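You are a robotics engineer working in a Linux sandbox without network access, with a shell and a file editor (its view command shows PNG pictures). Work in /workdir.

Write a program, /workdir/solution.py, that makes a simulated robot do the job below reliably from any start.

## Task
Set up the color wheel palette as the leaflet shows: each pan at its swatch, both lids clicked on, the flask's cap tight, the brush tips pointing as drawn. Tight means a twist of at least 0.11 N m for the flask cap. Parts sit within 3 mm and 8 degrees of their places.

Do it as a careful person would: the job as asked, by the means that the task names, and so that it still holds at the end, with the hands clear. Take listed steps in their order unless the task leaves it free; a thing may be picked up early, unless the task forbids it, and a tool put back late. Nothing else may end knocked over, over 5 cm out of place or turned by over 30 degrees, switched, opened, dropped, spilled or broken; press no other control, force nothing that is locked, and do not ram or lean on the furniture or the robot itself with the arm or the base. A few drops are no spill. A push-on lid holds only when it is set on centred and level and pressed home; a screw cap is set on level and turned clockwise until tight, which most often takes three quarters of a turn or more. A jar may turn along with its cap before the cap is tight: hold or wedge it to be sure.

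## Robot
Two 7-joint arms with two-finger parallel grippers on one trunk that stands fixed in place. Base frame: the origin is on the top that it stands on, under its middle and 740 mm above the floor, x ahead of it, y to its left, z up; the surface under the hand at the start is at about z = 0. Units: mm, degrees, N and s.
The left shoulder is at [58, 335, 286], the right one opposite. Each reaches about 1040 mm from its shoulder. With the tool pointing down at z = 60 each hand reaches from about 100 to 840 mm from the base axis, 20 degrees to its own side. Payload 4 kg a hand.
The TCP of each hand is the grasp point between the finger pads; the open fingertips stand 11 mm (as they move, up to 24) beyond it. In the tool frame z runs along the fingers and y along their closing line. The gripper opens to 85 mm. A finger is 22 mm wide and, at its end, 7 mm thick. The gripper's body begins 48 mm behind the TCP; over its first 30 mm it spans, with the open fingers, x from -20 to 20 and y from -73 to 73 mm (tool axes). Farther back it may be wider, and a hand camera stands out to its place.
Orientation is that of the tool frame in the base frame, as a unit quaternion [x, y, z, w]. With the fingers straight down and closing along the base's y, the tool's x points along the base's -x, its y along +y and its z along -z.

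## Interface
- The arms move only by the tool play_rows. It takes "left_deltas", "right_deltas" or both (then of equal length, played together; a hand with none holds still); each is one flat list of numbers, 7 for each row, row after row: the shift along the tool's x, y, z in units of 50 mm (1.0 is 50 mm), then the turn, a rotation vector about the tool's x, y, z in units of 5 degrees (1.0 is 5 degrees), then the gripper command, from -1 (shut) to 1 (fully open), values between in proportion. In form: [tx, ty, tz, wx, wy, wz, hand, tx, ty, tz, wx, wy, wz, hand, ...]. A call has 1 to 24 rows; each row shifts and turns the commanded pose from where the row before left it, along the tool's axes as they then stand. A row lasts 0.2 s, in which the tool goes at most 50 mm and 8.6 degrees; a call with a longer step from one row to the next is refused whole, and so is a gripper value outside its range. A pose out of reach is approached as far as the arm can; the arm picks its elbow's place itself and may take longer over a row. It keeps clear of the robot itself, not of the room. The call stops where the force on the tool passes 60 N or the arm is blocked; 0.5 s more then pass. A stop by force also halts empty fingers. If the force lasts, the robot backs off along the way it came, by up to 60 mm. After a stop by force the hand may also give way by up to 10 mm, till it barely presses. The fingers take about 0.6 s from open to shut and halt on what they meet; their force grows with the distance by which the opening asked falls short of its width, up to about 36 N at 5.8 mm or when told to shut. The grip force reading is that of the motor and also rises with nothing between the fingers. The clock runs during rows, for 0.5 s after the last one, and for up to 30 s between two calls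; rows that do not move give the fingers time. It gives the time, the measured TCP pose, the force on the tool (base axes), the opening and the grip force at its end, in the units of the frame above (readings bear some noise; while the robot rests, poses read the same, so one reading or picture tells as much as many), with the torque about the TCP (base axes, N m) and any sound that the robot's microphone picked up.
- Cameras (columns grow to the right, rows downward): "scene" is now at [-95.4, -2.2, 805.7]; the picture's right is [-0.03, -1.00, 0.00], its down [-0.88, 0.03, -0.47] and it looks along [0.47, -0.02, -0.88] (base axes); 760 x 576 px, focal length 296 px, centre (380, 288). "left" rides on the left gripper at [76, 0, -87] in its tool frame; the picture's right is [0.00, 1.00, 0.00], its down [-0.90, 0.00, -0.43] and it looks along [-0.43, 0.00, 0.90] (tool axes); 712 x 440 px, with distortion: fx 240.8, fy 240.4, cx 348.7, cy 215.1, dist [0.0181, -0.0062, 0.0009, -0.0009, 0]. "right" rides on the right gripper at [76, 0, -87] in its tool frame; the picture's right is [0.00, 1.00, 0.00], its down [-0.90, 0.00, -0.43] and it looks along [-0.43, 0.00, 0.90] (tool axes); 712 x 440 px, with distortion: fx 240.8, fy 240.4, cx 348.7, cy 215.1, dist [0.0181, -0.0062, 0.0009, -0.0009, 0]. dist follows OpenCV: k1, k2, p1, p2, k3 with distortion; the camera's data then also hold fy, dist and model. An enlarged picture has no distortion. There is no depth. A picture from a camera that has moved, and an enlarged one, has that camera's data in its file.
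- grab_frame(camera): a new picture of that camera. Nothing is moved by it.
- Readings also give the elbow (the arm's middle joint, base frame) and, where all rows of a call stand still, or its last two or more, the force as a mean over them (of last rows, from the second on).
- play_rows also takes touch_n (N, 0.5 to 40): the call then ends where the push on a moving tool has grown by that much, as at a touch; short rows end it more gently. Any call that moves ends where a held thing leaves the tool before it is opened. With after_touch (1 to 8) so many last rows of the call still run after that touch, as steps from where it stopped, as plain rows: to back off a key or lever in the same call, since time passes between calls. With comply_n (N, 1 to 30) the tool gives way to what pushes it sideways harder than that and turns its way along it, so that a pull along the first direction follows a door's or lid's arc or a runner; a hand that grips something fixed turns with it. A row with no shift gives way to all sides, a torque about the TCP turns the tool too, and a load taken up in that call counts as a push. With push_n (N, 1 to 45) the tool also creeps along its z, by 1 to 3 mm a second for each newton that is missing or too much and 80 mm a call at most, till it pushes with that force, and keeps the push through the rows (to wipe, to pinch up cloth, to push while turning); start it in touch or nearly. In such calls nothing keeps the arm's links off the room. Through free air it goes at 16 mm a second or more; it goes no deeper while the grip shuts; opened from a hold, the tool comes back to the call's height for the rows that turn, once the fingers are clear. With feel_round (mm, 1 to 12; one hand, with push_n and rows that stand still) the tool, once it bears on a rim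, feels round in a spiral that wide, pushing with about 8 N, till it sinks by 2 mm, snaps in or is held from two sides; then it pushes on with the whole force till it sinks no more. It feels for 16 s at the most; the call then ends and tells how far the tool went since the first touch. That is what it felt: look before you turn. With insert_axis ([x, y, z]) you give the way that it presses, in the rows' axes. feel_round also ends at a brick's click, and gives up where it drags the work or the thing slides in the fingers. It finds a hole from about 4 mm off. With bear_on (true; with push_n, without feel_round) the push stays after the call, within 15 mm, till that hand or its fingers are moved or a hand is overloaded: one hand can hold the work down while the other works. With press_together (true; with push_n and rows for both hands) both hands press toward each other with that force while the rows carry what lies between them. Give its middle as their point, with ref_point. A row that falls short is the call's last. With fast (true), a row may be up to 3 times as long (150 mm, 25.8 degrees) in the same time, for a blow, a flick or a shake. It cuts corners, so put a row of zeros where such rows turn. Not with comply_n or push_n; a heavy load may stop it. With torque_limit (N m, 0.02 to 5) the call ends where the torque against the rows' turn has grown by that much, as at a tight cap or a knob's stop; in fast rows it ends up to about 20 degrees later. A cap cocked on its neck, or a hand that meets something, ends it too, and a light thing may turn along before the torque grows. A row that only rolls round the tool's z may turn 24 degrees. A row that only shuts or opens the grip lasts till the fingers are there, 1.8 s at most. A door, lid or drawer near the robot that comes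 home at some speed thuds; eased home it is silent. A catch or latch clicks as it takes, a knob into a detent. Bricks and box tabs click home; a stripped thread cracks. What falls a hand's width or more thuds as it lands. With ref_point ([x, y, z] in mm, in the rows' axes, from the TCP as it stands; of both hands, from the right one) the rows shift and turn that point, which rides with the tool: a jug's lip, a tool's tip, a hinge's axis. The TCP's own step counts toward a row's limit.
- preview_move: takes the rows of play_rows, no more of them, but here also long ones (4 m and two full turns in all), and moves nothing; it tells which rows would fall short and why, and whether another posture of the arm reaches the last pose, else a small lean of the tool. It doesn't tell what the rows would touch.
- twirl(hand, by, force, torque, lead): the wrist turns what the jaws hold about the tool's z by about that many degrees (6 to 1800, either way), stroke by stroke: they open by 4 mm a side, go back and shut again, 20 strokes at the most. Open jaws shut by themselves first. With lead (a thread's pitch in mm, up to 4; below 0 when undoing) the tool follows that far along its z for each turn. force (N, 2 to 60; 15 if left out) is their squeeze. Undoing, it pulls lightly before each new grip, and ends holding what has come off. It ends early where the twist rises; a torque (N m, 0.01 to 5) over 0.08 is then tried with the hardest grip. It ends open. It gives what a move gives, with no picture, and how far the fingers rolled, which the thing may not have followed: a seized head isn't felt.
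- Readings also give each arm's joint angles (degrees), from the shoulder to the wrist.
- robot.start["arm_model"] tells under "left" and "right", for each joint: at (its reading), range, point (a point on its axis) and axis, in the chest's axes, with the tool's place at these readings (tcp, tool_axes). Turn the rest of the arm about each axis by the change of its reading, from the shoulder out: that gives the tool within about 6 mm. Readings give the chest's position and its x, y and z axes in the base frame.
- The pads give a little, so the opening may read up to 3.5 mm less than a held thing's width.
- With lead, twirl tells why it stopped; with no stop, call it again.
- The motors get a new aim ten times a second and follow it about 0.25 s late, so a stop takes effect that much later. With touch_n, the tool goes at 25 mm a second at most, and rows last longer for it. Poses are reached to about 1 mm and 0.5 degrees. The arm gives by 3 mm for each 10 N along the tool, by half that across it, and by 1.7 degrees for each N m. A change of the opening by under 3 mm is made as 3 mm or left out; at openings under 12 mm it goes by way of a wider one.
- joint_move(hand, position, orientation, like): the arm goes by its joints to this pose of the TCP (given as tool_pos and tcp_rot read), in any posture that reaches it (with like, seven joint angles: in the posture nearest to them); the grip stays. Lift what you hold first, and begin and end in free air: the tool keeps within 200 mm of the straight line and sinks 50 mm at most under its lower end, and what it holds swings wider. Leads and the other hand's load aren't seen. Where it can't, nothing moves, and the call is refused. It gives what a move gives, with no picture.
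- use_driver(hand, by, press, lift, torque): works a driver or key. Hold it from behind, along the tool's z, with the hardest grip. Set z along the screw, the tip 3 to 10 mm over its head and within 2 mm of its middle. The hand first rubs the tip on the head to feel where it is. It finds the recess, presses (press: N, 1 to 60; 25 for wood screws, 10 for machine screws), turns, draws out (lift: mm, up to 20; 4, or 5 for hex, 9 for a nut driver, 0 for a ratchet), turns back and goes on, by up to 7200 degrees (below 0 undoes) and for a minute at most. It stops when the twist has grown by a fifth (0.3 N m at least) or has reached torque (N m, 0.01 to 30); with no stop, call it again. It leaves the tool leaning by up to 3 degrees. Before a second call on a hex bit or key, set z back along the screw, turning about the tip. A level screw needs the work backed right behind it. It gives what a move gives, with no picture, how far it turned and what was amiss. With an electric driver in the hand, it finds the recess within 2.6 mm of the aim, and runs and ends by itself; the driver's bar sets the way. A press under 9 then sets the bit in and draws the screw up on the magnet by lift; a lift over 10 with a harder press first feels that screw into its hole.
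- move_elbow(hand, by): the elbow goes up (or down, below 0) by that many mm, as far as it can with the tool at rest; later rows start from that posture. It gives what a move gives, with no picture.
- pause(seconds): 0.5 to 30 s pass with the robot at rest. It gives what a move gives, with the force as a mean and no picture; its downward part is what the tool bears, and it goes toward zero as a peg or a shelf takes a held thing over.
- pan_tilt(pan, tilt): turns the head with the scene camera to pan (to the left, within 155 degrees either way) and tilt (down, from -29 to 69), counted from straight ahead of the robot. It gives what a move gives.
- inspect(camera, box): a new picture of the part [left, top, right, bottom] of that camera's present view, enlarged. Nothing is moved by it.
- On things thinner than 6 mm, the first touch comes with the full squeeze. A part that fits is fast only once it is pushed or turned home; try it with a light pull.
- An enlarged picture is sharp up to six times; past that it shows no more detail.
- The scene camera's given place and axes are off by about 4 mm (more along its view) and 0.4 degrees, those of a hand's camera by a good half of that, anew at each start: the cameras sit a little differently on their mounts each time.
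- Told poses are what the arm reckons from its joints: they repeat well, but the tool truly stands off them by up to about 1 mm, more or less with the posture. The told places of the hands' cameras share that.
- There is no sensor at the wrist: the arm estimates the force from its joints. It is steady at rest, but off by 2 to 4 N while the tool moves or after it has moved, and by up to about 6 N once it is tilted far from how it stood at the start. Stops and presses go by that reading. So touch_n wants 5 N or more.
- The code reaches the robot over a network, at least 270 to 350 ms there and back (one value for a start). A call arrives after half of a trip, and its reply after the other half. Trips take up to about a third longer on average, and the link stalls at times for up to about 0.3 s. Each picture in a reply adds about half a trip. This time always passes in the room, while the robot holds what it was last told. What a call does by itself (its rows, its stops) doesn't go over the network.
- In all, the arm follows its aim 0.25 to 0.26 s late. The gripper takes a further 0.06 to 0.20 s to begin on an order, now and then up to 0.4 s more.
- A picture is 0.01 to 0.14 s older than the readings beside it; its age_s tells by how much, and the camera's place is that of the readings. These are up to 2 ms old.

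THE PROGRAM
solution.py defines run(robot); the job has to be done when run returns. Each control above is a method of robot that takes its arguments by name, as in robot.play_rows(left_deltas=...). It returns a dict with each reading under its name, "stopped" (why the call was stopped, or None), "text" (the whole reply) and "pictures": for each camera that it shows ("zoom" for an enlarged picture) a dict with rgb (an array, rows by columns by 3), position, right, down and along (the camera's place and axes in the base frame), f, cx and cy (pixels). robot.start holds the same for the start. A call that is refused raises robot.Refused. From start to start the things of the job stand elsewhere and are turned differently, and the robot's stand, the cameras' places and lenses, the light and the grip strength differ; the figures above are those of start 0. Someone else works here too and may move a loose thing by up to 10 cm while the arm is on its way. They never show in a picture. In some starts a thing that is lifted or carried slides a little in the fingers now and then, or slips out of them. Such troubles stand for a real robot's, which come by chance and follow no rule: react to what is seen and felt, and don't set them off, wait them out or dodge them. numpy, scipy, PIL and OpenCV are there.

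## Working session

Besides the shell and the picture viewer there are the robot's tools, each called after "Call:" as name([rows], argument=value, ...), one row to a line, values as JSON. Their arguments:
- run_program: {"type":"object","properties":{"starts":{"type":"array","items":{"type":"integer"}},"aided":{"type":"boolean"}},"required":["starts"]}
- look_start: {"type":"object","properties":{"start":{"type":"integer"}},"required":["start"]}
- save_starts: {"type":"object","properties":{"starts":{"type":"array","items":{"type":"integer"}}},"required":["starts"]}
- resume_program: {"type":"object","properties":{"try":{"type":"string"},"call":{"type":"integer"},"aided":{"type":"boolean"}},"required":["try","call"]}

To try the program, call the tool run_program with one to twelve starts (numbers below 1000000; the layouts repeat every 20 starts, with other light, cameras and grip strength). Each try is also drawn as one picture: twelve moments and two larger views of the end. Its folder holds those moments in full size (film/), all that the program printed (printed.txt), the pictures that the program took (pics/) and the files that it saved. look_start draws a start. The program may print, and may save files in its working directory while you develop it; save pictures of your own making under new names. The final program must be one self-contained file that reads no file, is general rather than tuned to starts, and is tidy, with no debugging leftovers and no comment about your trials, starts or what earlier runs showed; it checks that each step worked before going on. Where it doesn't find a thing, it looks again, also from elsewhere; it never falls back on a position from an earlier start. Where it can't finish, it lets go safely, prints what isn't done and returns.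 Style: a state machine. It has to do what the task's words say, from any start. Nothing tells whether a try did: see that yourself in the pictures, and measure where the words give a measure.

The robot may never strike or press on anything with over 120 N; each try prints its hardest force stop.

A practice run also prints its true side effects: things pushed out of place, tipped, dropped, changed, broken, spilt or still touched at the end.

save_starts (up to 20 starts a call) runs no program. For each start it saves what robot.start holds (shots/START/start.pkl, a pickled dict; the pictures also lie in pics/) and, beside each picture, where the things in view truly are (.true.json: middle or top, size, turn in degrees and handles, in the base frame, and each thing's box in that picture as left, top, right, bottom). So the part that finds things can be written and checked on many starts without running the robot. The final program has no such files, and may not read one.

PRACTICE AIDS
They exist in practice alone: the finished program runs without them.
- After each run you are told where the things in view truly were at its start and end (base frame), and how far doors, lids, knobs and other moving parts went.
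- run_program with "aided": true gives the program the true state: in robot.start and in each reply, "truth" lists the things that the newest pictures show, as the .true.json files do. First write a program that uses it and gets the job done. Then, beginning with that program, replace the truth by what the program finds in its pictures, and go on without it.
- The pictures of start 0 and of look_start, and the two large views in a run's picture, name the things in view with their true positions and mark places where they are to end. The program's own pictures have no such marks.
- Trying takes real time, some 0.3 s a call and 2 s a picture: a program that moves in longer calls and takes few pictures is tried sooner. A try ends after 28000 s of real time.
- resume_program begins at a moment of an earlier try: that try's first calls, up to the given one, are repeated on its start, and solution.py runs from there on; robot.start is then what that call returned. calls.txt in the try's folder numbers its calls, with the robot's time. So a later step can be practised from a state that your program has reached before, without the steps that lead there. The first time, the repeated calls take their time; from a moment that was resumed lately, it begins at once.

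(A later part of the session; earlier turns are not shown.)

```bash
cd /workdir; cat src/15_kit.py src/17_find.py
```

```text
# ------------------------------------------------------------------ the kit

MAT_TOP, WHEEL_TOP = 6.0, 23.0
# What stands by the wheel, in its frame: the board, the leaning leaflets behind it, the brushes' cradles.
LEAFLET_FOOT = 178.0
BOARD = block((-126, 126), (-197, 133), (-WHEEL_TOP, 0), 18)
FIXTURES = [BOARD, block((0, 20), (-700, 700), (0, 310)).at(pose([LEAFLET_FOOT, 0, -WHEEL_TOP], turn([0, 28, 0]))),
            *(block((x - 3, x + 3), (-180, -132), (0, 14)) for x in (-60, 0))]

# Each paint: its swatch's bearing on the wheel, and its colour beside a white of 250.
PAINTS = {"scarlet": (-90, (211, 19, 21)), "orange": (-60, (240, 103, 22)),
          "ochre": (-30, (191, 138, 27)), "lemon": (0, (250, 242, 102)),
          "turquoise": (150, (11, 186, 194)), "ultramarine": (180, (30, 64, 218)),
          "violet": (-150, (137, 44, 190)), "rose": (-120, (241, 107, 188)),
          "black": (30, (24, 24, 25)), "gray": (60, (112, 117, 127)),
          "umber": (90, (94, 40, 19)), "sap green": (120, (70, 176, 32))}


@dataclass(eq=False)
class Kind:
    name: str
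    body: Solid
    period: float        # the turn about z after which it looks the same; 0 if round
    model: np.ndarray    # its edges
    patch: tuple         # its plain patch: the height, and the ranges of length and width
    spots: np.ndarray    # where its colour shows
    whites: np.ndarray   # where it is white
    tints: dict          # the colours that it comes in
    hold: float          # the height of the fingertips over its foot in a grip
    sunk: float          # how deep it sits in or over its seat
    yaws: tuple = (0,)   # the turns to try on its patch's direction
    raised: float = 0.0  # how high it mostly lies over the ground
    drawn_on: float = 0  # how much lower it sits once it is fastened


def grid(xs, ys, zs):
    return np.array(list(itertools.product(xs, ys, zs)), float)


def brush_edges():
    """The edges of a brush's handle: its sides, the taper and the end of its butt, and its front end."""
    top, butt = spokes(range(105, 256, 10)), spokes(range(130, 231, 20))
    upright = [barrel(4.8, range(-50, 49, 7), change=HUE),
               barrel(2.0, np.arange(-59.5, -56, 0.8), change=HUE, flare=0.5),
               edges(butt * 1.8 - UP * 60, np.cross(UP, butt), -UP, HUE),
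               edges(top * 4.8 + UP * 50, np.cross(UP, top), UP, HUE)]
    return moved(np.concatenate(upright), pose([0, 0, 4.8], turn([0, 90, 0])))


def flask_edges():
    corner = moved(barrel(4.5, range(5, 38, 4), range(0, 91, 15)), pose([14.5, 14.5, 0]))
    return np.concatenate([
        circle(6.4, 53, WHITER, angles=range(0, 360, 15)), circle(9.3, 52.4, ANY, FAR),
        rectangle(18.9, 18.9, 39, ANY, (-0.55, -0.02), corner=5),
        rectangle(17, 17, 42, ANY, (-1, -0.55), corner=5), rectangle(19, 19, 1, ANY, NEAR, corner=5),
        *(moved(corner, pose(rotation=yawed(angle))) for angle in range(0, 360, 90))])


NOWHERE = np.zeros((0, 3))
PAN = Kind("pan", block((-16, 16), (-10, 10), (0, 11), 1), 180,
           np.concatenate([rectangle(15, 9, 11, WHITER), rectangle(16.03, 10.03, 11, DARKER),
                           rectangle(15.7, 9.7, 0.8, ANY, NEAR)]),
           (11, (17, 40), (9, 25)), grid(range(-12, 13, 4), range(-6, 7, 4), [11]),
           rectangle(15.5, 9.5, 11, ANY)["point"],
           {f"{name} pan": colour for name, (_, colour) in PAINTS.items()}, 4.3, 4.8, (-4, 0, 4))
CUP = Kind("cup", post(0, 0, 18, (0, 24)), 0,
           np.concatenate([circle(14.97, 24, WHITER), circle(18, 23, ANY, FAR), circle(18, 1, ANY, NEAR),
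                           circle(17.05, 24, DARKER, NEAR), barrel(18.1, range(4, 21, 4))]),
           (24, (25, 36), (21, 34)), grid(range(-8, 9, 4), range(-8, 9, 4), [24]),
           circle(16, 24, ANY)["point"], {"cup": (120, 118, 115)}, 14.0, 5.1)
LID = Kind("lid", post(0, 0, 21, (0, 11)), 0,
           np.concatenate([circle(21.1, 10, ANY, FAR), circle(21, 0, ANY, NEAR),
                           circle(20.1, 11, ANY, NEAR), barrel(21.1, (3, 6))]),
           (9, (35, 58), (33, 50)), grid(range(-12, 13, 6), range(-12, 13, 6), [11]),
           NOWHERE, {"lid": (35, 90, 190)}, 2.5, 3.0, drawn_on=2.5)
FLASK = Kind("flask", block((-19, 19), (-19, 19), (0, 53), 4.5), 90, flask_edges(),
             (53, (9, 16), (7, 15)), grid((-3, 0, 3), (-3, 0, 3), [53]),
             NOWHERE, {"flask": (55, 88, 95)}, 27.0, 8.0, range(-44, 45, 4))
CAP = Kind("cap", post(0, 0, 14, (0, 13.5)), 0,
           np.concatenate([circle(13.8, 12.7, ANY, FAR), circle(13.9, 0.3, ANY, NEAR),
                           circle(12.9, 13.5, ANY, NEAR), barrel(14, (3, 6, 9))]),
           (11, (21, 44), (20, 36)), grid(range(-8, 9, 4), range(-8, 9, 4), [13.5]),
           NOWHERE, {"cap": (56, 55, 56)}, 4.0, 2.0, drawn_on=6.0)
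BRUSH = Kind("brush", block((-60, 103), (-4.8, 4.8), (0, 9.6), 1), 360, brush_edges(),
             (5, (92, 128), (6, 16)), grid(range(-45, 46, 6), (-3, 3), [8]),
             NOWHERE, {"red brush": (170, 22, 20), "green brush": (35, 115, 50)}, -4.0, 6.0,
             (-2, -1, 0, 1, 2), 10.0)
KINDS = (PAN, CUP, LID, FLASK, CAP, BRUSH)


@dataclass(eq=False)
class Step:
    """One part of the leaflet: its seat in the wheel's frame, or on the part of an earlier step."""
    name: str
    kind: Kind
    tint: str
    seat: np.ndarray
    under: "Step" = None
    placed: np.ndarray = None
    done: bool = False
    setbacks: int = 0
    lost: bool = False


def leaflet():
    steps = [Step(f"{name} pan", PAN, f"{name} pan", pose(rotation=yawed(bearing)) @ pose([88, 0, 0]))
             for name, (bearing, _) in PAINTS.items()]
    cups = [Step(f"{side} cup", CUP, "cup", pose([0, y, 0])) for side, y in (("left", 46.2), ("right", -46.2))]
    lids = [Step(f"{cup.name}'s lid", LID, "lid", pose([0, 0, 21]), cup) for cup in cups]
    flask = Step("flask", FLASK, "flask", pose())
    return [*steps, *cups, *lids, flask, Step("flask's cap", CAP, "cap", pose([0, 0, 51]), flask),
            Step("green brush", BRUSH, "green brush", pose([-30, -171, 7.2])),
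            Step("red brush", BRUSH, "red brush", pose([-30, -141, 7.2]))]


def wheel_edges():
    """The rims of the wheel's wells, and its swatches."""
    well = np.concatenate([
        moved(np.concatenate([rectangle(16.43, 10.4, 3.7, WHITER, corner=2.5, spacing=5),
                              rectangle(18.98, 12.96, 4.8, DARKER, corner=4, spacing=5)]), pose([88, 0, 0])),
        circle(118.26, 0, ANY, angles=range(-7, 8, 2))])
    ring = np.concatenate([circle(18.53, 3.93, WHITER, angles=range(0, 360, 15)),
                           circle(21.51, 5.05, DARKER, angles=range(0, 360, 15))])
    return np.concatenate([
        *(moved(well, pose(rotation=yawed(angle))) for angle in range(0, 360, 30)),
        *(moved(ring, pose([0, y, 0])) for y in (-46.2, 46.2)),
        rectangle(19.49, 19.49, 6.9, WHITER, spacing=4), rectangle(22.6, 22.6, 8, DARKER, corner=4, spacing=4)])


WHEEL = wheel_edges()


# ------------------------------------------------------------------ finding things

@dataclass(eq=False)
class Thing:
    kind: Kind
    frame: np.ndarray
    agreement: float
    unlike: dict    # for each tint of its kind, how unlike it looks
    grain: float    # the size of a pixel on it

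    @property
    def solid(self):
        return self.kind.body.at(self.frame)

    @property
    def middle(self):
        return apply(self.frame, UP * self.kind.body.size[2] / 2)

    @property
    def oddness(self):
        return min(self.unlike.values())

    @property
    def merit(self):
        return self.agreement - 0.5 * self.oddness - tilt_of(self.frame) / 300

    def overlaps(self, other):
        return min(self.solid.distance(other.middle), other.solid.distance(self.middle)) < 2


def hue_of(colours):
    """Each colour's hue as a pure colour, and how much of it there is (0 for gray, up to 1)."""
    low, high = np.min(colours, -1, keepdims=True), np.max(colours, -1, keepdims=True)
    return (colours - low) / (high - low + 1), np.minimum((high - low) / (0.3 * high + 10), 1)[..., 0]


def unlikeness(colours, wanted, white=None):
    """How unlike the colours are to the wanted ones; 0 is alike, 1 quite different."""
    (hue, strength), (wanted_hue, wanted_strength) = hue_of(colours), hue_of(np.array(wanted))
    if white is None:
        brightest, dimmest = np.max(colours, -1) / 160, np.max(colours, -1) / 330
    else:
        brightest = np.max(colours, -1) / np.maximum(white, 1)
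        dimmest = brightest / np.interp(white, (230, 250), (1, 1.35))
    shade = np.max(wanted, -1) / 250
    return norm([np.minimum(strength, wanted_strength) * norm(hue - wanted_hue, axis=-1),
                 0.7 * (strength - wanted_strength),
                 1.5 * (shade - np.clip(shade, dimmest, brightest))], axis=0)


def as_thing(kind, view, frame, agreement=1.0):
    spots, whites = (apply(frame, points) for points in (kind.spots, kind.whites))
    colour = np.median(view.colours(spots), 0)
    white = np.percentile(view.colours(whites).max(1), 70) if len(whites) else None
    return Thing(kind, frame, agreement,
                 {tint: float(unlikeness(colour, wanted, white)) for tint, wanted in kind.tints.items()},
                 float(view.grain(frame[:3, 3])))


@functools.lru_cache(1)
def patches(view):
    """Compact patches that stand out all around: their middle's pixel, length, width and yaw."""
    whiteness = cv2.GaussianBlur(view.rgb.min(2), (0, 0), 0.6)
    redness = cv2.GaussianBlur(view.rgb[..., 0].astype(np.float32) - view.rgb[..., 1], (0, 0), 2)
    roughness = cv2.morphologyEx(cv2.GaussianBlur(view.rgb, (0, 0), 1), cv2.MORPH_GRADIENT, np.ones((3, 3))).max(2)
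    masks = itertools.chain((whiteness > level for level in (*range(14, 80, 6), *range(80, 250, 10))),
                            (redness > level for level in (-65, -50, -38, -28, 45, 65, 85, 110)),
                            (roughness > level for level in (5, 8, 13, 22)))
    found = []
    for mask in masks:
        for outline in cv2.findContours(mask.astype(np.uint8), cv2.RETR_LIST, cv2.CHAIN_APPROX_NONE)[0]:
            if not 36 < len(outline) < 2500:
                continue
            flat = view.onto(outline[:, 0], 15)[:, :2].astype(np.float32)
            middle, sides, yaw = cv2.minAreaRect(flat)
            if cv2.contourArea(flat) > 0.66 * sides[0] * sides[1] and min(sides) > 5:
                found.append((view.project(np.array([*middle, 15])), max(sides), min(sides),
                              yaw + 90 * (sides[1] > sides[0])))
    return found


def patches_like(view, z, lengths, widths):
    """One place and yaw for each cluster of patches that have the size when at the level z."""
    clusters = []
    scale = (view.eye[2] - z) / (view.eye[2] - 15)
    for pixel, length, width, yaw in patches(view):
        if lengths[0] < length * scale < lengths[1] and widths[0] < width * scale < widths[1]:
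            place = view.onto(pixel, z)
            near = [cluster for cluster in clusters if norm(cluster[0][0] - place) < 3.5]
            if near:
                near[0].append((place, yaw))
            else:
                clusters.append([(place, yaw)])
    return [cluster[len(cluster) // 2] for cluster in sorted(clusters, key=len, reverse=True)]


def find_wheel(view):
    """The wheel's frame from its ring of swatches, or None."""
    bearings = np.array([bearing for bearing, _ in PAINTS.values()])
    colours = np.array([colour for _, colour in PAINTS.values()])
    guesses = np.array([pose(place, yawed(yaw + 90 + flip)) @ pose([-114, 0, 0]) @ pose(rotation=yawed(-bearing))
                        for place, yaw in patches_like(view, WHEEL_TOP, (28, 44), (5, 13))
                        for flip in (0, 180) for bearing in bearings])
    if not len(guesses):
        return None
    swatches, gaps = (apply(guesses, 114 * spokes(bearings + shift)) for shift in (0, 15))
    unlike = unlikeness(view.colours(swatches), colours, view.colours(gaps).min(-1))
    likeness = (np.maximum(1 - unlike / 0.7, 0) * view.sees(swatches)).sum(1)
    for best in np.argsort(-likeness)[:3]:
        if likeness[best] < 2.5:
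            break
        frame = guesses[best]
        frame = best_guess(WHEEL[::5], view, tries(frame, frame[:3, 3], range(-6, 7), range(-6, 7),
                                                   [0], [0], [0], range(-3, 4)))
        for tilt in (0.1, 0.5):
            frame, agreement = fit(WHEEL, view, frame, (3, 3, 5, tilt, tilt, 2), 2)
        if agreement > 0.3:
            return frame
    return None


def by_its_ends(view, frame, turns):
    """A brush's frame slid along the line in which it shows, to where its handle's ends are seen."""
    middle = apply(frame, [-5, 0, 4.8])
    across = unit(np.cross(middle - view.eye, frame[:3, 0]))
    axes = np.column_stack([frame[:3, 0], across, np.cross(frame[:3, 0], across)])
    guesses = [tries(nudged(frame, np.append(np.zeros(3), frame[:3, 2] * angle), middle), middle,
                     np.arange(-14, 14, 0.7), [0], (0, -2, 2, -4, 4, -7, 7), [0], [0], [0], axes=axes)
               for angle in turns]
    return best_guess(BRUSH.model[np.abs(BRUSH.model["point"][:, 0] + 1) > 50], view, np.concatenate(guesses))


def settle(kind, view, near, scope=1):
    """The part that lies within scope of the pose near, level or leaning."""
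    few = kind.model[::1 if kind is BRUSH else 1 + len(kind.model) // 110]
    place, steps = apply(near, UP * kind.patch[0]), range(-scope, scope + 1)
    flat = pose(place - UP * kind.patch[0], yawed(yaw_of(near)))
    axes = flat[:3, :3]

    def fitted(guess, leeway):
        spread = (3, 3, 5, 0.1 if kind is BRUSH else leeway, leeway, 6)
        result = fit(kind.model, view, guess, spread, 1.5, axes)
        return fit(kind.model, view, by_its_ends(view, result[0], (0, 180)), spread, 1, axes) if kind is BRUSH else result

    frame, agreement = fitted(best_guess(few, view, tries(flat, place, steps, steps, [0], [0], [0], kind.yaws,
                                                          axes=axes)), 0.2)
    if 0.15 < agreement < 0.95:
        start = shifted(frame, place - apply(frame, UP * kind.patch[0])) if agreement < 0.5 else frame
        pitches, rolls = range(-28, 29, 7), [0] if kind is BRUSH else range(-28, 29, 7)
        guesses = tries(start, apply(start, UP * kind.patch[0]), (-1, 0, 1), (-1, 0, 1), [0], rolls, pitches,
                        (-8, 0, 8) if kind in (PAN, FLASK) else [0], axes=axes)
        least = agreement + 0.05
        for guess in (near, best_guess(few, view, guesses)):
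            leaning, better = fitted(guess, 8)
            if better > max(least, agreement):
                frame, agreement = leaning, better
    return as_thing(kind, view, frame, agreement)


def aligned(thing, frame):
    """Of the poses in which the thing looks the same, the one nearest to the frame."""
    turned = yaw_of(inv(thing.frame) @ frame)
    period = thing.kind.period
    return thing.frame @ pose(rotation=yawed(turned - wrapped(turned, period) if period else turned))


def centred(kind, held, planned):
    """A part's pose in the tool's frame once the pads have pushed it square and to their middle."""
    pitch = turn_of(held[:3, :3] @ planned[:3, :3].T)[1]
    return pose(held[:3, 3] * (1, 0, 1), turn([0, pitch, 0]) @ planned[:3, :3])


def gripped(kind, view, guess, tool, width):
    """The pose of the part in the fingers, where it may have slid and turned between the pads."""
    x, y, _ = apply(inv(tool) @ guess, kind.model["point"]).T
    model, axes = kind.model[(x > 13) | (np.abs(y - np.mean(y)) < width / 2 - 0.6)], tool[:3, :3]
    frame, agreement = fit(model, view, guess, (2, 1, 0.7, 0.7, 3, 0.7), 2, axes)
    if agreement < 0.9:
        guesses = tries(guess, apply(tool, UP * 20), np.arange(-9, 9.1, 1), [0], np.arange(-3, 9.1, 1.5), [0],
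                        np.arange(-6, 6.1) * (2 if kind is BRUSH else 5), [0], axes=axes)
        slid, better = fit(model, view, best_guess(model[::1 + len(model) // 100], view, guesses),
                           (2, 1, 3, 1, 5, 1), 1.5, axes)
        if better > agreement + 0.07:
            return slid, better
    return frame, agreement


def find_things(view, wheel):
    """The parts that the view shows on this side of the leaflets."""
    found = []
    for kind, ground in itertools.product(KINDS, (MAT_TOP / 2, WHEEL_TOP)):
        height, lengths, widths = kind.patch
        for place, yaw in patches_like(view, ground + kind.raised + height, lengths, widths):
            local = apply(inv(wheel), place) * (1, 1, 0)
            if local[0] > LEAFLET_FOOT or (BOARD.distance(local) <= 0) != (ground == WHEEL_TOP):
                continue
            rough = as_thing(kind, view, pose(place - UP * height, yawed(yaw)))
            if rough.oddness < 0.55 and not any(other.merit > 0.75 and rough.overlaps(other) for other in found):
                thing = settle(kind, view, rough.frame, 1 if kind in (PAN, FLASK) else 5)
                if thing.merit > (0.62 if ground == WHEEL_TOP else 0.54):
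                    found.append(thing)
    things = []
    for thing in sorted(found, key=lambda thing: 0.3 * (thing.kind is CAP) - thing.merit):
        if not any(thing.overlaps(other) for other in things):
            things.append(thing)
    return things


def lens_mount(views, wheels):
    """From the wheel as several views have it: how the camera sits off its told place, the wheel, the worst miss."""
    marks = 90 * spokes([0, 90, 180, 270])

    def misses(values):
        mount = pose(values[:3], turn(values[3:6]))
        true = apply(pose([*values[6:8], WHEEL_TOP], yawed(values[8])), marks)
        seen = [apply(view.told @ mount @ inv(view.frame) @ wheel, marks) for view, wheel in zip(views, wheels)]
        return np.append(seen - true, values[:6] * np.repeat([0.1, 1], 3))

    solved = least_squares(misses, [0, 0, 0, 0, 0, 0, *wheels[0][:2, 3], yaw_of(wheels[0])])
    return (pose(solved.x[:3], turn(solved.x[3:6])), pose([*solved.x[6:8], WHEEL_TOP], yawed(solved.x[8])),
            np.abs(solved.fun).max())
```

```bash
cd /workdir; cat src/20_chain.py src/30_robot.py
```

```text
# ------------------------------------------------------------------ kinematics

class Chain:
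    """An arm's seven joints; its methods work on many postures at once."""

    def __init__(self, model, chest):
        self.limits = np.array(model["range"], float)
        self.points = apply(chest, model["point"])
        self.axes = unit(np.array(model["axis"]) @ chest[:3, :3].T)
        tool_axes = Rotation.from_matrix(np.transpose(model["tool_axes"])).as_matrix()
        self.tool = chest @ pose(model["tcp"], tool_axes)
        tools, points, axes = self.forward(-np.array([model["at"]]))
        self.tool, self.points, self.axes = tools[0], points[0], axes[0]
        self.shoulder = self.points[1]

    def forward(self, postures):
        """The tool's pose, and a point and the direction of each joint's axis."""
        count = len(postures)
        rotation, origin = np.tile(np.eye(3), (count, 1, 1)), np.zeros((count, 3))
        points, axes = np.empty((count, 7, 3)), np.empty((count, 7, 3))
        for joint, angle in enumerate(np.radians(postures).T[:, :, None, None]):
            cross = np.cross(np.eye(3), self.axes[joint])
            points[:, joint] = rotation @ self.points[joint] + origin
            axes[:, joint] = rotation @ self.axes[joint]
            rotation = rotation @ (np.eye(3) + np.sin(angle) * cross
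                                   + (1 - np.cos(angle)) * cross @ cross)
            origin = points[:, joint] - rotation @ self.points[joint]
        return pose(origin, rotation) @ self.tool, points, axes

    def follow(self, postures, goals, rounds=2):
        """The least joint motion toward the goals, as the arm makes it, and what is missed."""
        for _ in range(rounds):
            tools, points, axes = self.forward(postures)
            twist = goals[:, :3, :3] @ np.swapaxes(tools[:, :3, :3], 1, 2)
            error = np.hstack([(goals[:, :3, 3] - tools[:, :3, 3]) / 300,
                               (twist[:, [2, 0, 1], [1, 2, 0]] - twist[:, [1, 2, 0], [2, 0, 1]]) / 2])
            effect = np.concatenate([np.cross(axes, tools[:, None, :3, 3] - points) / 300, axes], 2)
            square = np.swapaxes(effect, 1, 2) @ effect + 1e-5 * np.eye(6)
            step = (effect @ np.linalg.solve(square, error[..., None]))[..., 0]
            postures = postures + np.clip(np.degrees(step), -25, 25)
        return postures, norm(error, axis=1) * 300

    def reach(self, goals, swivels):
        """Elbow-up postures for the goals, with the upper arm rolled by the swivels."""
        wrists = apply(goals, [apply(inv(self.tool), self.points[5])])[:, 0]
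        toward = wrists - self.shoulder
        postures = np.zeros((len(goals), 7))
        bearing = np.degrees(np.arctan2(toward[:, 1], toward[:, 0])) * np.sign(self.axes[0, 2])
        postures[:, 0], postures[:, 1] = bearing + 0.7 * swivels, 25
        postures[:, 2], postures[:, 3] = swivels, 110
        free = [0, 1, 3]
        for _ in range(8):
            _, points, axes = self.forward(postures)
            effect = np.cross(axes[:, free], points[:, [5]] - points[:, free])
            square = np.swapaxes(effect, 1, 2) @ effect + np.eye(3)
            step = (effect @ np.linalg.solve(square, (wrists - points[:, 5])[..., None]))[..., 0]
            postures[:, free] += np.clip(np.degrees(step), -25, 25)
        forearm = self.forward(postures)[0][:, :3, :3] @ self.tool[:3, :3].T
        rest = np.swapaxes(forearm, 1, 2) @ goals[:, :3, :3] @ self.tool[:3, :3].T
        angles = np.degrees(np.stack([np.arctan2(rest[:, 1, 2], rest[:, 0, 2]),
                                      np.arccos(np.clip(rest[:, 2, 2], -1, 1)),
                                      np.arctan2(rest[:, 2, 1], -rest[:, 2, 0])], 1))
        postures[:, 4:] = angles * np.sign(self.axes[[4, 5, 6], [2, 1, 2]])
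        postures, missed = self.follow(postures, goals)
        return wrapped(postures), missed

    def slack(self, postures):
        """Degrees left to the nearest joint limit or to a stretched-out wrist."""
        room = np.minimum(postures - self.limits[:, 0], self.limits[:, 1] - postures)
        room[:, 3] *= 3
        return np.minimum(room.min(1), 1.5 * np.abs(postures[:, 5]) - 8)


# ------------------------------------------------------------------ the robot

class Setback(Exception):
    """A move or a check did not work out."""


def tip_reach(opening):
    """How far the fingertips stand beyond the TCP."""
    return float(np.interp(opening, [20, 32, 44, 60, 85], [24, 23.2, 21.8, 18.5, 10.7]))


def gripper(opening):
    """The solids of the palm and the fingers, in the tool's frame."""
    tip, half, palm = tip_reach(opening), opening / 2, 64 + opening / 9
    return [block((-20, 20), (-palm, palm), (-78, -48)),
            *(block((-x, x), (side * (half + inner), side * (half + outer)), (tip - top, tip - bottom))
              for x, inner, outer, bottom, top in ((11, 0, 7, 0, 38), (11, 3, 14, 7, 38), (14, 0, 34, 36, 72))
              for side in (-1, 1))]


WRIST = np.vstack([solid.skin(18) for solid in (
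    post(0, 0, 40, (-140, -78)), block((60, 96), (-16, 16), (-115, -80)),
    block((-57, -28), (-25, 25), (-130, -86)), block((-46, 72), (-46, 46), (-165, -140)),
    post(0, 0, 48, (-300, -165)))])
TRUNK = [post(0, 0, 60, (0, 80)), block((0, 80), (-32, 32), (0, 80)), post(0, 0, 35, (0, 800)),
         post(60, 333, 48, (0, 340)), post(60, -333, 48, (0, 340))]
SWIVELS = (-55, -30, -80)
TRAVEL_HEIGHT = 140.0    # of the fingertips; a move by the joints may sink 50 under it
WIDE_OPEN = 85.0


@functools.lru_cache(32)
def hand_points(opening):
    """Points on the hand, and the room that each is given."""
    skin = np.vstack([solid.skin(6) for solid in gripper(opening)])
    return np.vstack([skin, WRIST]), np.repeat([0, 7], [len(skin), len(WRIST)])


def clearance(tools, opening, solids):
    """The hand's least distance from the solids."""
    points, room = hand_points(round(opening))
    points = apply(np.reshape(tools, (-1, 4, 4)), points)
    return min((solid.distance(points) - room).min() for solid in solids)


class Camera:
    """Takes enlarged pictures, alone or joined to one view."""

    def __init__(self, robot, name):
        self.robot, self.name, self.mount = robot, name, np.eye(4)
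        self.whole = View([robot.start["pictures"][name]])

    def look(self, frame, points, tiles=(1, 1), blinds=()):
        """A view of the points, for which the camera stands at frame."""
        self.whole.frame = frame
        size, tiles = self.whole.size, np.array(tiles)
        pixels = np.clip(self.whole.project(points), 0, size)
        stride = 0.96 * (tiles - 1) + 1
        tile = size * min(max(1 / 6, *(np.ptp(pixels, axis=0) / stride / size)), *(1 / stride))
        corner = np.clip((pixels.min(0) + pixels.max(0) - tile * stride) / 2, 0, size - tile * stride)
        pictures = []
        for index in itertools.product(*map(range, tiles)):
            low = np.floor(np.maximum(corner + 0.96 * tile * index, 0))
            box = [*low, *np.minimum(low + np.round(tile), size)]
            pictures.append(self.robot.inspect(camera=self.name, box=list(map(int, box)))["pictures"]["zoom"])
        return View(pictures, self.mount, blinds)


def around(place, radius):
    return place + radius * spokes(range(0, 360, 30))


class Arm:
    """An arm with its hand and camera. It keeps the commanded pose, on which rows build."""

    def __init__(self, robot, side):
        self.robot, self.side, self.sign, self.reply = robot, side, 1 if side == "left" else -1, robot.start
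        chest = pose(robot.start["chest position"], np.transpose(robot.start["chest axes"]))
        self.chain = Chain(robot.start["arm_model"][side], chest)
        self.camera = Camera(robot, side)
        self.lens = inv(self.tool) @ self.camera.whole.told
        self.aim, self.opening, self.holds, self.heard = self.tool, WIDE_OPEN, None, ""
        self.home = pose([350, self.sign * 500, 280], tool_down(self.sign * 30))

    def read(self, name):
        return self.reply[f"{self.side}_{name}"]

    @property
    def tool(self):
        return pose(self.read("tool_pos"), Rotation.from_quat(self.read("tcp_rot")).as_matrix())

    @property
    def tip(self):
        return apply(self.tool, UP * tip_reach(self.read("width")))

    def look(self, points, tiles=(1, 1)):
        blinds = [solid.at(self.tool) for solid in gripper(self.read("width") + 2)]
        return self.camera.look(self.tool @ self.lens, points, tiles, blinds)

    def gazes(self, place, height, yaws):
        """Poses of the tool, at the height, in which its camera is aimed at the place."""
        tools = pose(rotation=np.array([tool_down(yaw, lean) for yaw in yaws for lean in (0, 20)]))
        eyes, ways = (tools @ self.lens)[:, :3, 3], (tools @ self.lens)[:, :3, 2]
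        return shifted(tools, place - eyes - ways * (place[2] - height - eyes[:, 2:]) / ways[:, 2:])

    def play(self, frames, **options):
        """Moves through the poses; tells whether a touch ended it."""
        self.heard = ""
        for first in range(0, len(frames), 24):
            chunk = frames[first:first + 24]
            steps = inv([self.aim, *chunk[:-1]]) @ chunk
            rows = np.column_stack([steps[:, :3, 3] / 50, turn_of(steps[:, :3, :3]) / 5,
                                    np.full(len(chunk), 2 * self.opening / WIDE_OPEN - 1)])
            self.reply = self.robot.play_rows(**{f"{self.side}_deltas": rows.ravel().tolist()}, **options)
            self.heard += str(self.reply.get("heard") or "")
            stopped, short = self.reply["stopped"], "out of reach" in self.reply["text"]
            self.aim = self.tool if stopped or short else chunk[-1]
            if self.holds and self.read("width") < self.holds - 5:
                self.holds = None
                raise Setback("it slipped out of the fingers")
            if stopped and "as much as was asked" in stopped:
                return True
            if stopped or short:
                raise Setback(stopped or "a pose is out of reach")
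        return False

    def line(self, *goals, step=25.0, spin=0.0, **options):
        """Moves straight from goal to goal, turning by about spin on the way to the last."""
        frames = [self.aim]
        for goal in goals:
            twist = spin if goal is goals[-1] else 0.0
            angle = np.hypot(twist, angle_between(frames[-1], goal))
            count = int(max(norm(goal[:3, 3] - frames[-1][:3, 3]) / step, angle / 7)) + 1
            frames.extend(between(frames[-1], goal, np.arange(1, count + 1) / count, twist))
        return self.play(np.array(frames[1:]), **options)

    def lift(self, by, **options):
        return self.line(shifted(self.aim, UP * by), **options)

    def true_to(self, goal):
        """The pose to command for the goal, given how the tool now stands off its command."""
        return shifted(goal, (self.aim - self.tool)[:3, 3] * (1, 1, 0))

    def grip(self, opening):
        self.opening, self.holds = float(np.clip(opening, 0, WIDE_OPEN)), None
        self.play(self.aim[None])

    def twirl(self, **options):
        self.holds = None
        self.reply = self.robot.twirl(hand=self.side, **options)
        self.aim, self.opening = self.tool, self.read("width")

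    def rise(self):
        """Brings the empty hand up to where it can travel, and opens it."""
        if self.tip[2] < TRAVEL_HEIGHT - 15:
            self.lift(TRAVEL_HEIGHT - self.tip[2], step=35)
        if self.opening < WIDE_OPEN:
            self.grip(WIDE_OPEN)

    def travel(self, goals, solids, postures=None):
        """Goes by the joints to the handiest of the goals that it can reach on a clear way."""
        self.rise()
        if postures is None:
            goals = np.reshape(goals, (-1, 4, 4))
            postures, missed = self.chain.reach(np.repeat(goals, len(SWIVELS), 0), np.tile(SWIVELS, len(goals)))
            postures = postures[missed < 1]
        slack = self.chain.slack(postures)
        for height in (0, 300) if (slack > 1).any() else ():
            if height:
                self.lift(max(height - self.aim[2, 3], 40), step=35)
            now = np.array(self.read("joint angles"))
            cost = np.abs(postures - now).max(1) + 8 * np.maximum(25 - slack, 0)
            for posture in postures[[index for index in np.argsort(cost) if slack[index] > 1][:6]]:
                way = self.chain.forward(np.linspace(now, posture, 14))[0]
                if clearance(way[1:], WIDE_OPEN, solids) > 5 and self.swing(way[-1], posture):
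                    return
        raise Setback("there is no clear way for the arm")

    def swing(self, goal, posture):
        try:
            self.reply = self.robot.joint_move(hand=self.side, position=goal[:3, 3].tolist(), like=posture.tolist(),
                                               orientation=Rotation.from_matrix(goal[:3, :3]).as_quat().tolist())
        except self.robot.Refused:
            return False
        self.aim = self.tool
        if self.reply["stopped"]:
            raise Setback(self.reply["stopped"])
        return True

    def park(self, solids):
        if norm(self.tool[:3, 3] - self.home[:3, 3]) > 20:
            self.travel(self.home, solids)
```

```bash
cd /workdir; cat src/40_plan.py; cat dev.py; cat rp.py; cat ed.py
```

```text
# ------------------------------------------------------------------ planning a move

@dataclass
class Plan:
    arm: Arm
    grasp: np.ndarray      # the tool in the part's frame
    width: float           # of the part, between the pads
    opening: float         # of the fingers on their way to it
    posture: np.ndarray    # of the arm where it looks at the part
    twist: np.ndarray      # the part in its seat's frame
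    spin: float            # the turn about the vertical on the way there
    height: float          # of the part's foot on that way


def backed(tools, height):
    """The tool drawn back along its own axis by the given height."""
    return shifted(tools, tools[..., :3, 2] / tools[..., 2:3, 2] * np.asarray(height)[..., None])


def lookouts(tools):
    return backed(tools, TRAVEL_HEIGHT + 24 - tools[..., 2, 3])


def grasps(thing, floor):
    """The ways to take a part by its sides above the floor, each with the part's width there and a cost."""
    kind, size = thing.kind, thing.kind.body.size
    found = []
    for yaw, lean in itertools.product(range(0, 360, 180 if kind is BRUSH else 90 if kind.period else 20),
                                       (0, 10, 20, 30, 40, -10, -20)):
        width, axes = size[0 if yaw % 180 == 90 else 1], tool_down(yaw, lean)
        corners = grid((-11, 11), (-width / 2 - 12, width / 2 + 12), [0]) @ axes.T
        height = max(kind.hold, (floor + 1.3 - apply(thing.frame, corners)[:, 2].min()) / thing.frame[2, 2])
        if kind is not BRUSH:
            height = max(height, 1.3 - corners[:, 2].min())
        if height < (4 if kind is BRUSH else size[2] - 2):
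            cost = abs(lean) * (3 if kind in (CAP, BRUSH) else 0.8) + 12 * (width > size[1]) + 2 * (height - kind.hold)
            found.append((pose(UP * height - axes[:, 2] * tip_reach(width), axes), width, cost))
    if not found:
        raise Setback("the fingers cannot get at it")
    return [np.array(column) for column in zip(*found)]


def plan_move(arms, thing, seat, floor, height, solids, shunned):
    """The easiest way to bring the thing to its seat, with its foot carried at the height."""
    kind = thing.kind
    holds, widths, hold_costs = grasps(thing, floor)
    twists = pose(rotation=yawed(np.arange(0, 360, kind.period or 30)))
    options = []
    for arm in arms:
        if arm.sign * thing.frame[1, 3] < -220:
            continue
        chain = arm.chain
        hold, swivel = np.indices((len(holds), len(SWIVELS))).reshape(2, -1)
        picks = thing.frame @ holds[hold]
        postures, missed = chain.reach(picks, np.take(SWIVELS, swivel))
        looking, missed_there = chain.follow(postures, lookouts(picks), 5)
        slack = np.minimum(chain.slack(postures), chain.slack(looking))
        good = np.flatnonzero((np.maximum(missed, missed_there) < 1) & (slack > 4))
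        if not len(good):
            continue
        pick, twist, long_way = grid(good, range(len(twists)), range(2)).astype(int).T
        places = seat @ twists[twist] @ holds[hold[pick]]
        spins = wrapped(yaw_of(places @ inv(picks[pick])))
        spins -= 360 * np.sign(spins) * long_way
        useful = np.abs(spins) < (270 if kind.period else 130)
        pick, twist, places, spins = (each[useful] for each in (pick, twist, places, spins))
        starts = shifted(picks[pick], UP * (height - thing.frame[2, 3]))
        ends = shifted(places, UP * (height - seat[2, 3]))
        moving, slack = postures[pick], slack[pick]
        for goals in (*(between(starts, ends, share, spins) for share in np.linspace(0, 1, 13)), places):
            moving, missed = chain.follow(moving, goals, 3)
            slack = np.minimum(slack, np.where(missed < 3, chain.slack(moving), -1))
        costs = (hold_costs[hold[pick]] + 1.2 * np.maximum(20 - slack, 0) + 0.04 * np.abs(spins)
                 + 0.02 * np.abs(looking[pick] - arm.read("joint angles")).max(1) + 2 * (swivel[pick] > 0)
                 + 20 * (arm.sign * (thing.frame[1, 3] - seat[1, 3]) < 0))
        for other, tool in shunned:
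            costs += 25 * (other is arm) * (angle_between(picks[pick], tool) < 25)
        options += [(costs[n], Plan(arm, holds[hold[pick[n]]], widths[hold[pick[n]]], 0, looking[pick[n]],
                                    twists[twist[n]], spins[n], height), starts[n], ends[n])
                    for n in np.flatnonzero(slack > 4)]
    return roomiest(sorted(options, key=lambda option: option[0]), thing, seat, solids)


def roomiest(options, thing, seat, solids):
    """Of the options in the order of their cost, the best when the room for the hand counts too."""
    known = {}

    def room(tool, opening):
        key = (np.round(tool, 2) + 0).tobytes(), opening
        if key not in known:
            known[key] = clearance(tool, opening, solids)
        return known[key]

    best, least = None, np.inf
    for cost, plan, start, end in options:
        if cost >= least:
            break
        pick, place = thing.frame @ plan.grasp, seat @ plan.twist @ plan.grasp
        plan.opening = plan.width + (14 if room(pick, plan.width + 14) > 3 else 8)
        rooms = np.array([room(pick, plan.opening), room(place, plan.width + 7), room(lookouts(pick), WIDE_OPEN) - 5])
        cost += 6 * np.maximum(4 - rooms, 0).sum()
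        if cost < least and rooms.min() > 0.3:
            if clearance(between(start, end, np.linspace(0, 1, 7), plan.spin), plan.width, solids) > 0.3:
                best, least = plan, cost
    if best is None:
        raise Setback("no hand can bring it to its place")
    return best


# ================= dev hooks (never part of the final file)
import time as _time, pickle as _pickle, os as _os
np.set_printoptions(precision=2, suppress=True, linewidth=200)
_LOG = None; _T0 = _time.time(); _N = [0]; _JOB = [None]; _TRUTH = {}
def L(*a):
    global _LOG
    if _LOG is None: _LOG = open('log.txt', 'w')
    print(*a, file=_LOG, flush=True)
def P(f): return '%s r%s' % (f[:3, 3].round(2), turn_of(f[:3, :3]).round(1))
def PY(f): return '%s yaw %.1f tilt %.1f' % (f[:3, 3].round(2), yaw_of(f), tilt_of(f))
class _R:
    def __init__(s, r): s.r = r; s.start = r.start; s.Refused = r.Refused
    def __getattr__(s, name):
        def call(**k):
            _N[0] += 1
            try: o = getattr(s.r, name)(**k)
            except s.r.Refused as e:
                L('   #%d %s REFUSED %s' % (_N[0], name, e)); raise
            if name in ('inspect', 'grab_frame'):
                _TRUTH['now'] = o.get('truth') or []
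                L('   #%d %s %s %s' % (_N[0], name, k.get('camera'), k.get('box'))); return o
            h = k.get('hand') or ('left' if 'left_deltas' in k else 'right')
            extra = [l for l in o['text'].split('\n') if not l.startswith(('left_', 'right_', 'chest', 'head', 'clock')) and 'joints allow' not in l]
            L('   #%d %s %s n%d %s p%s F%s w%.1f t%.0f %s' % (_N[0], name, h[0], len(k.get(h + '_deltas', [])) // 7, {a: b for a, b in k.items() if a in ('touch_n', 'push_n')} or '',
              o[h + '_tool_pos'], o[h + '_contact_force'], o[h + '_width'], o['clock'], ' | '.join(extra)[:400]))
            return o
        return call
def _truth(thing):
    best = None
    for t in _TRUTH.get('now', []):
        d = thing.middle - t['centre']
        if norm(d) < 25 and (best is None or norm(d) < norm(best[1])): best = (t['name'], d)
    return 'vs %s %s' % (best[0][:10], best[1].round(1)) if best else ''
def _wrap(owner, name, after=None, before=None):
    f = getattr(owner, name) if owner else globals()[name]
    def g(*a, **k):
        if before: before(*a, **k)
        o = f(*a, **k)
        if after: after(o, *a, **k)
        return o
    if owner: setattr(owner, name, g)
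    else: globals()[name] = g
for _s in State:
    if hasattr(Job, _s.name.lower()):
        _wrap(Job, _s.name.lower(), before=lambda job, _s=_s: L('== %s %s (real %.0f cpu %.0f)' % (_s.name, job.step.name if job.step else '', _time.time() - _T0, _time.process_time())))
_wrap(Job, 'count', before=lambda job, st, tr: L('!! SETBACK', st.name, tr))
_wrap(None, 'lens_mount', lambda o, *a: L('  mount', P(o[0]), 'wheel', PY(o[1]), 'miss %.2f' % o[2]))
_wrap(None, 'find_wheel', lambda o, *a: L('  find_wheel', None if o is None else PY(o)))
_wrap(None, 'plan_move', lambda o, arms, th, *a: L('  plan', o.arm.side, 'thing', PY(th.frame), 'agr %.2f odd %.2f' % (th.agreement, th.oddness), _truth(th), 'lean %.0f w %.0f/%.0f spin %.0f h %.0f' % (np.degrees(np.arcsin(o.grasp[2, 0])), o.width, o.opening, o.spin, o.height), 'q', o.posture.round()))
_wrap(None, 'aligned', lambda o, th, fr: L('  near', PY(th.frame), 'agr %.2f odd %.2f' % (th.agreement, th.oddness), 'moved', (o - fr)[:3, 3].round(1), '%.1f' % angle_between(o, fr), _truth(th)))
_wrap(None, 'gripped', lambda o, kind, view, guess, tool, width: L('  held', (inv(tool) @ o[0])[:3, 3].round(2), 'dr', turn_of((inv(tool) @ o[0] @ inv(guess) @ tool)[:3, :3]).round(1), 'd', (inv(tool) @ o[0] - inv(tool) @ guess)[:3, 3].round(2), 'agr %.2f' % o[1]))
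_fit = fit
def fit(model, views, guess, spread, *a, **k):
    o = _fit(model, views, guess, spread, *a, **k)
    if model is WHEEL: L('  wheel', PY(o[0]), 'agr %.2f' % o[1])
    return o
_wrap(Job, 'sight_held', lambda o, job: L('  off seat', P(inv(job.seat_of(job.step) @ job.plan.twist) @ job.arm.tool @ job.held)))
_wrap(Job, 'is_down', lambda o, job: L('  down', o, P(inv(job.seat_of(job.step) @ job.plan.twist) @ job.arm.tool @ job.held)))
_wrap(Job, 'sits', lambda o, job, step, view: L('  sits', step.name, o[1], PY(inv(job.seat_of(step)) @ o[0].frame), 'agr %.2f unlike %.2f' % (o[0].agreement, o[0].unlike[step.tint])))
_wrap(Job, 'take_stock', lambda o, job, view: L('  stock', len(job.things), ' '.join('%s%s%.1f' % (min(t.unlike, key=t.unlike.get)[:4], t.middle.round().astype(int), t.merit) for t in job.things if view.sees(t.middle[None])[0]).replace('  ', ' ')))
_REC = []; _ZOOMS = [0]
def _looked(view, cam, frame, points, tiles=(1, 1), blinds=()):
    n = tiles[0] * tiles[1]
    view.rec = dict(zooms=list(range(_ZOOMS[0], _ZOOMS[0] + n)), mount=cam.mount, blinds=[(b.frame, b.size, b.corner) for b in blinds], truth=_TRUTH.get('now'), call=_N[0])
    _ZOOMS[0] += n
_wrap(Camera, 'look', _looked)
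_wrap(None, 'gripped', lambda o, kind, view, guess, tool, width: _REC.append(dict(what='held', kind=kind.name, view=view.rec, guess=guess, tool=tool, out=o, step=_JOB[0].step.name)))
_wrap(Job, 'run', before=lambda job: _JOB.__setitem__(0, job))
_wrap(Job, 'sits', lambda o, job, step, view: _REC.append(dict(what='sits', kind=step.kind.name, view=view.rec, seat=job.seat_of(step), out=(o[0].frame, o[0].agreement), step=step.name, wheel=job.wheel)))
_wrap(Job, 'take_stock', lambda o, job, view: _REC.append(dict(what='stock', view=view.rec, wheel=job.wheel, things=[(t.kind.name, t.frame) for t in job.things])))
_settle = settle
def settle(kind, view, near, scope=1, *a, **k):
    o = _settle(kind, view, near, scope, *a, **k)
    if scope == 3: _REC.append(dict(what='near', kind=kind.name, view=view.rec, guess=near, out=(o.frame, o.agreement), step=_JOB[0].step.name))
    return o
_run = run
def run(robot):
    try: _run(_R(robot))
    finally: _pickle.dump(_REC, open('rec.pkl', 'wb')); L('END real %.0f cpu %.0f' % (_time.time() - _T0, _time.process_time()))
"""dev: replay of recorded views"""
from dd import *
import sys
for f in sorted(glob.glob('src/*.py')): exec(open(f).read())
KN={k.name:k for k in KINDS}
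_Z={}
def recs(run,what=None,kind=None):
    R=pickle.load(open(run+'/rec.pkl','rb'))
    for r in R: r['run']=run
    return [r for r in R if (what is None or r['what']==what) and (kind is None or r.get('kind')==kind)]
def allrecs(pre,what=None,kind=None): return [r for run in sorted(glob.glob('runs/'+pre+'*')) if os.path.exists(run+'/rec.pkl') for r in recs(run,what,kind)]
def vw(r):
    run=r['run']
    if run not in _Z: _Z[run]=sorted(glob.glob(run+'/pics/*_zoom.png'),key=lambda f:int(os.path.basename(f).split('_')[0]))
    v=r['view']; return View([loadpic(_Z[run][i]) for i in v['zooms']],v['mount'],[Solid(*b) for b in v['blinds']])
def crop(v,kind,frames,rad=26,size=420,text='',cols=((255,0,255),(0,255,255),(255,255,0))):
    c=apply(frames[0],UP*kind.body.size[2]/2); u=v.project(c); sc=size/(2*rad/v.grain(c))
    im=cv2.warpAffine(v.rgb,np.array([[sc,0,size/2-sc*u[0]],[0,sc,size/2-sc*u[1]]]),(size,size),flags=cv2.INTER_CUBIC)
    for f,col in zip(frames,cols):
        if col is None: continue
        P,_,_,sh=v.visible(kind.model,f)
        for p in (v.project(P[sh])-u)*sc+size/2: cv2.circle(im,tuple(np.round(p*16).astype(int)),20,col,-1,cv2.LINE_AA,4)
    cv2.putText(im,text,(4,16),0,.5,(0,0,0),3); cv2.putText(im,text,(4,16),0,.5,(255,255,255),1)
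    return im
def tag(r): return '%s#%d %s'%(r['run'].split('start')[1],r['view']['call'],r.get('step','')[:9])
def sub(f,a,b):
    s=open('src/'+f).read(); assert s.count(a)==1,(f,a,s.count(a)); open('src/'+f,'w').write(s.replace(a,b))
def subdef(f,start,end,new):
    s=open('src/'+f).read(); assert s.count(start)==1,(start,s.count(start)); i=s.index(start); j=s.index(end,i+len(start)) if end else len(s)
    open('src/'+f,'w').write(s[:i]+new+s[j:])
```

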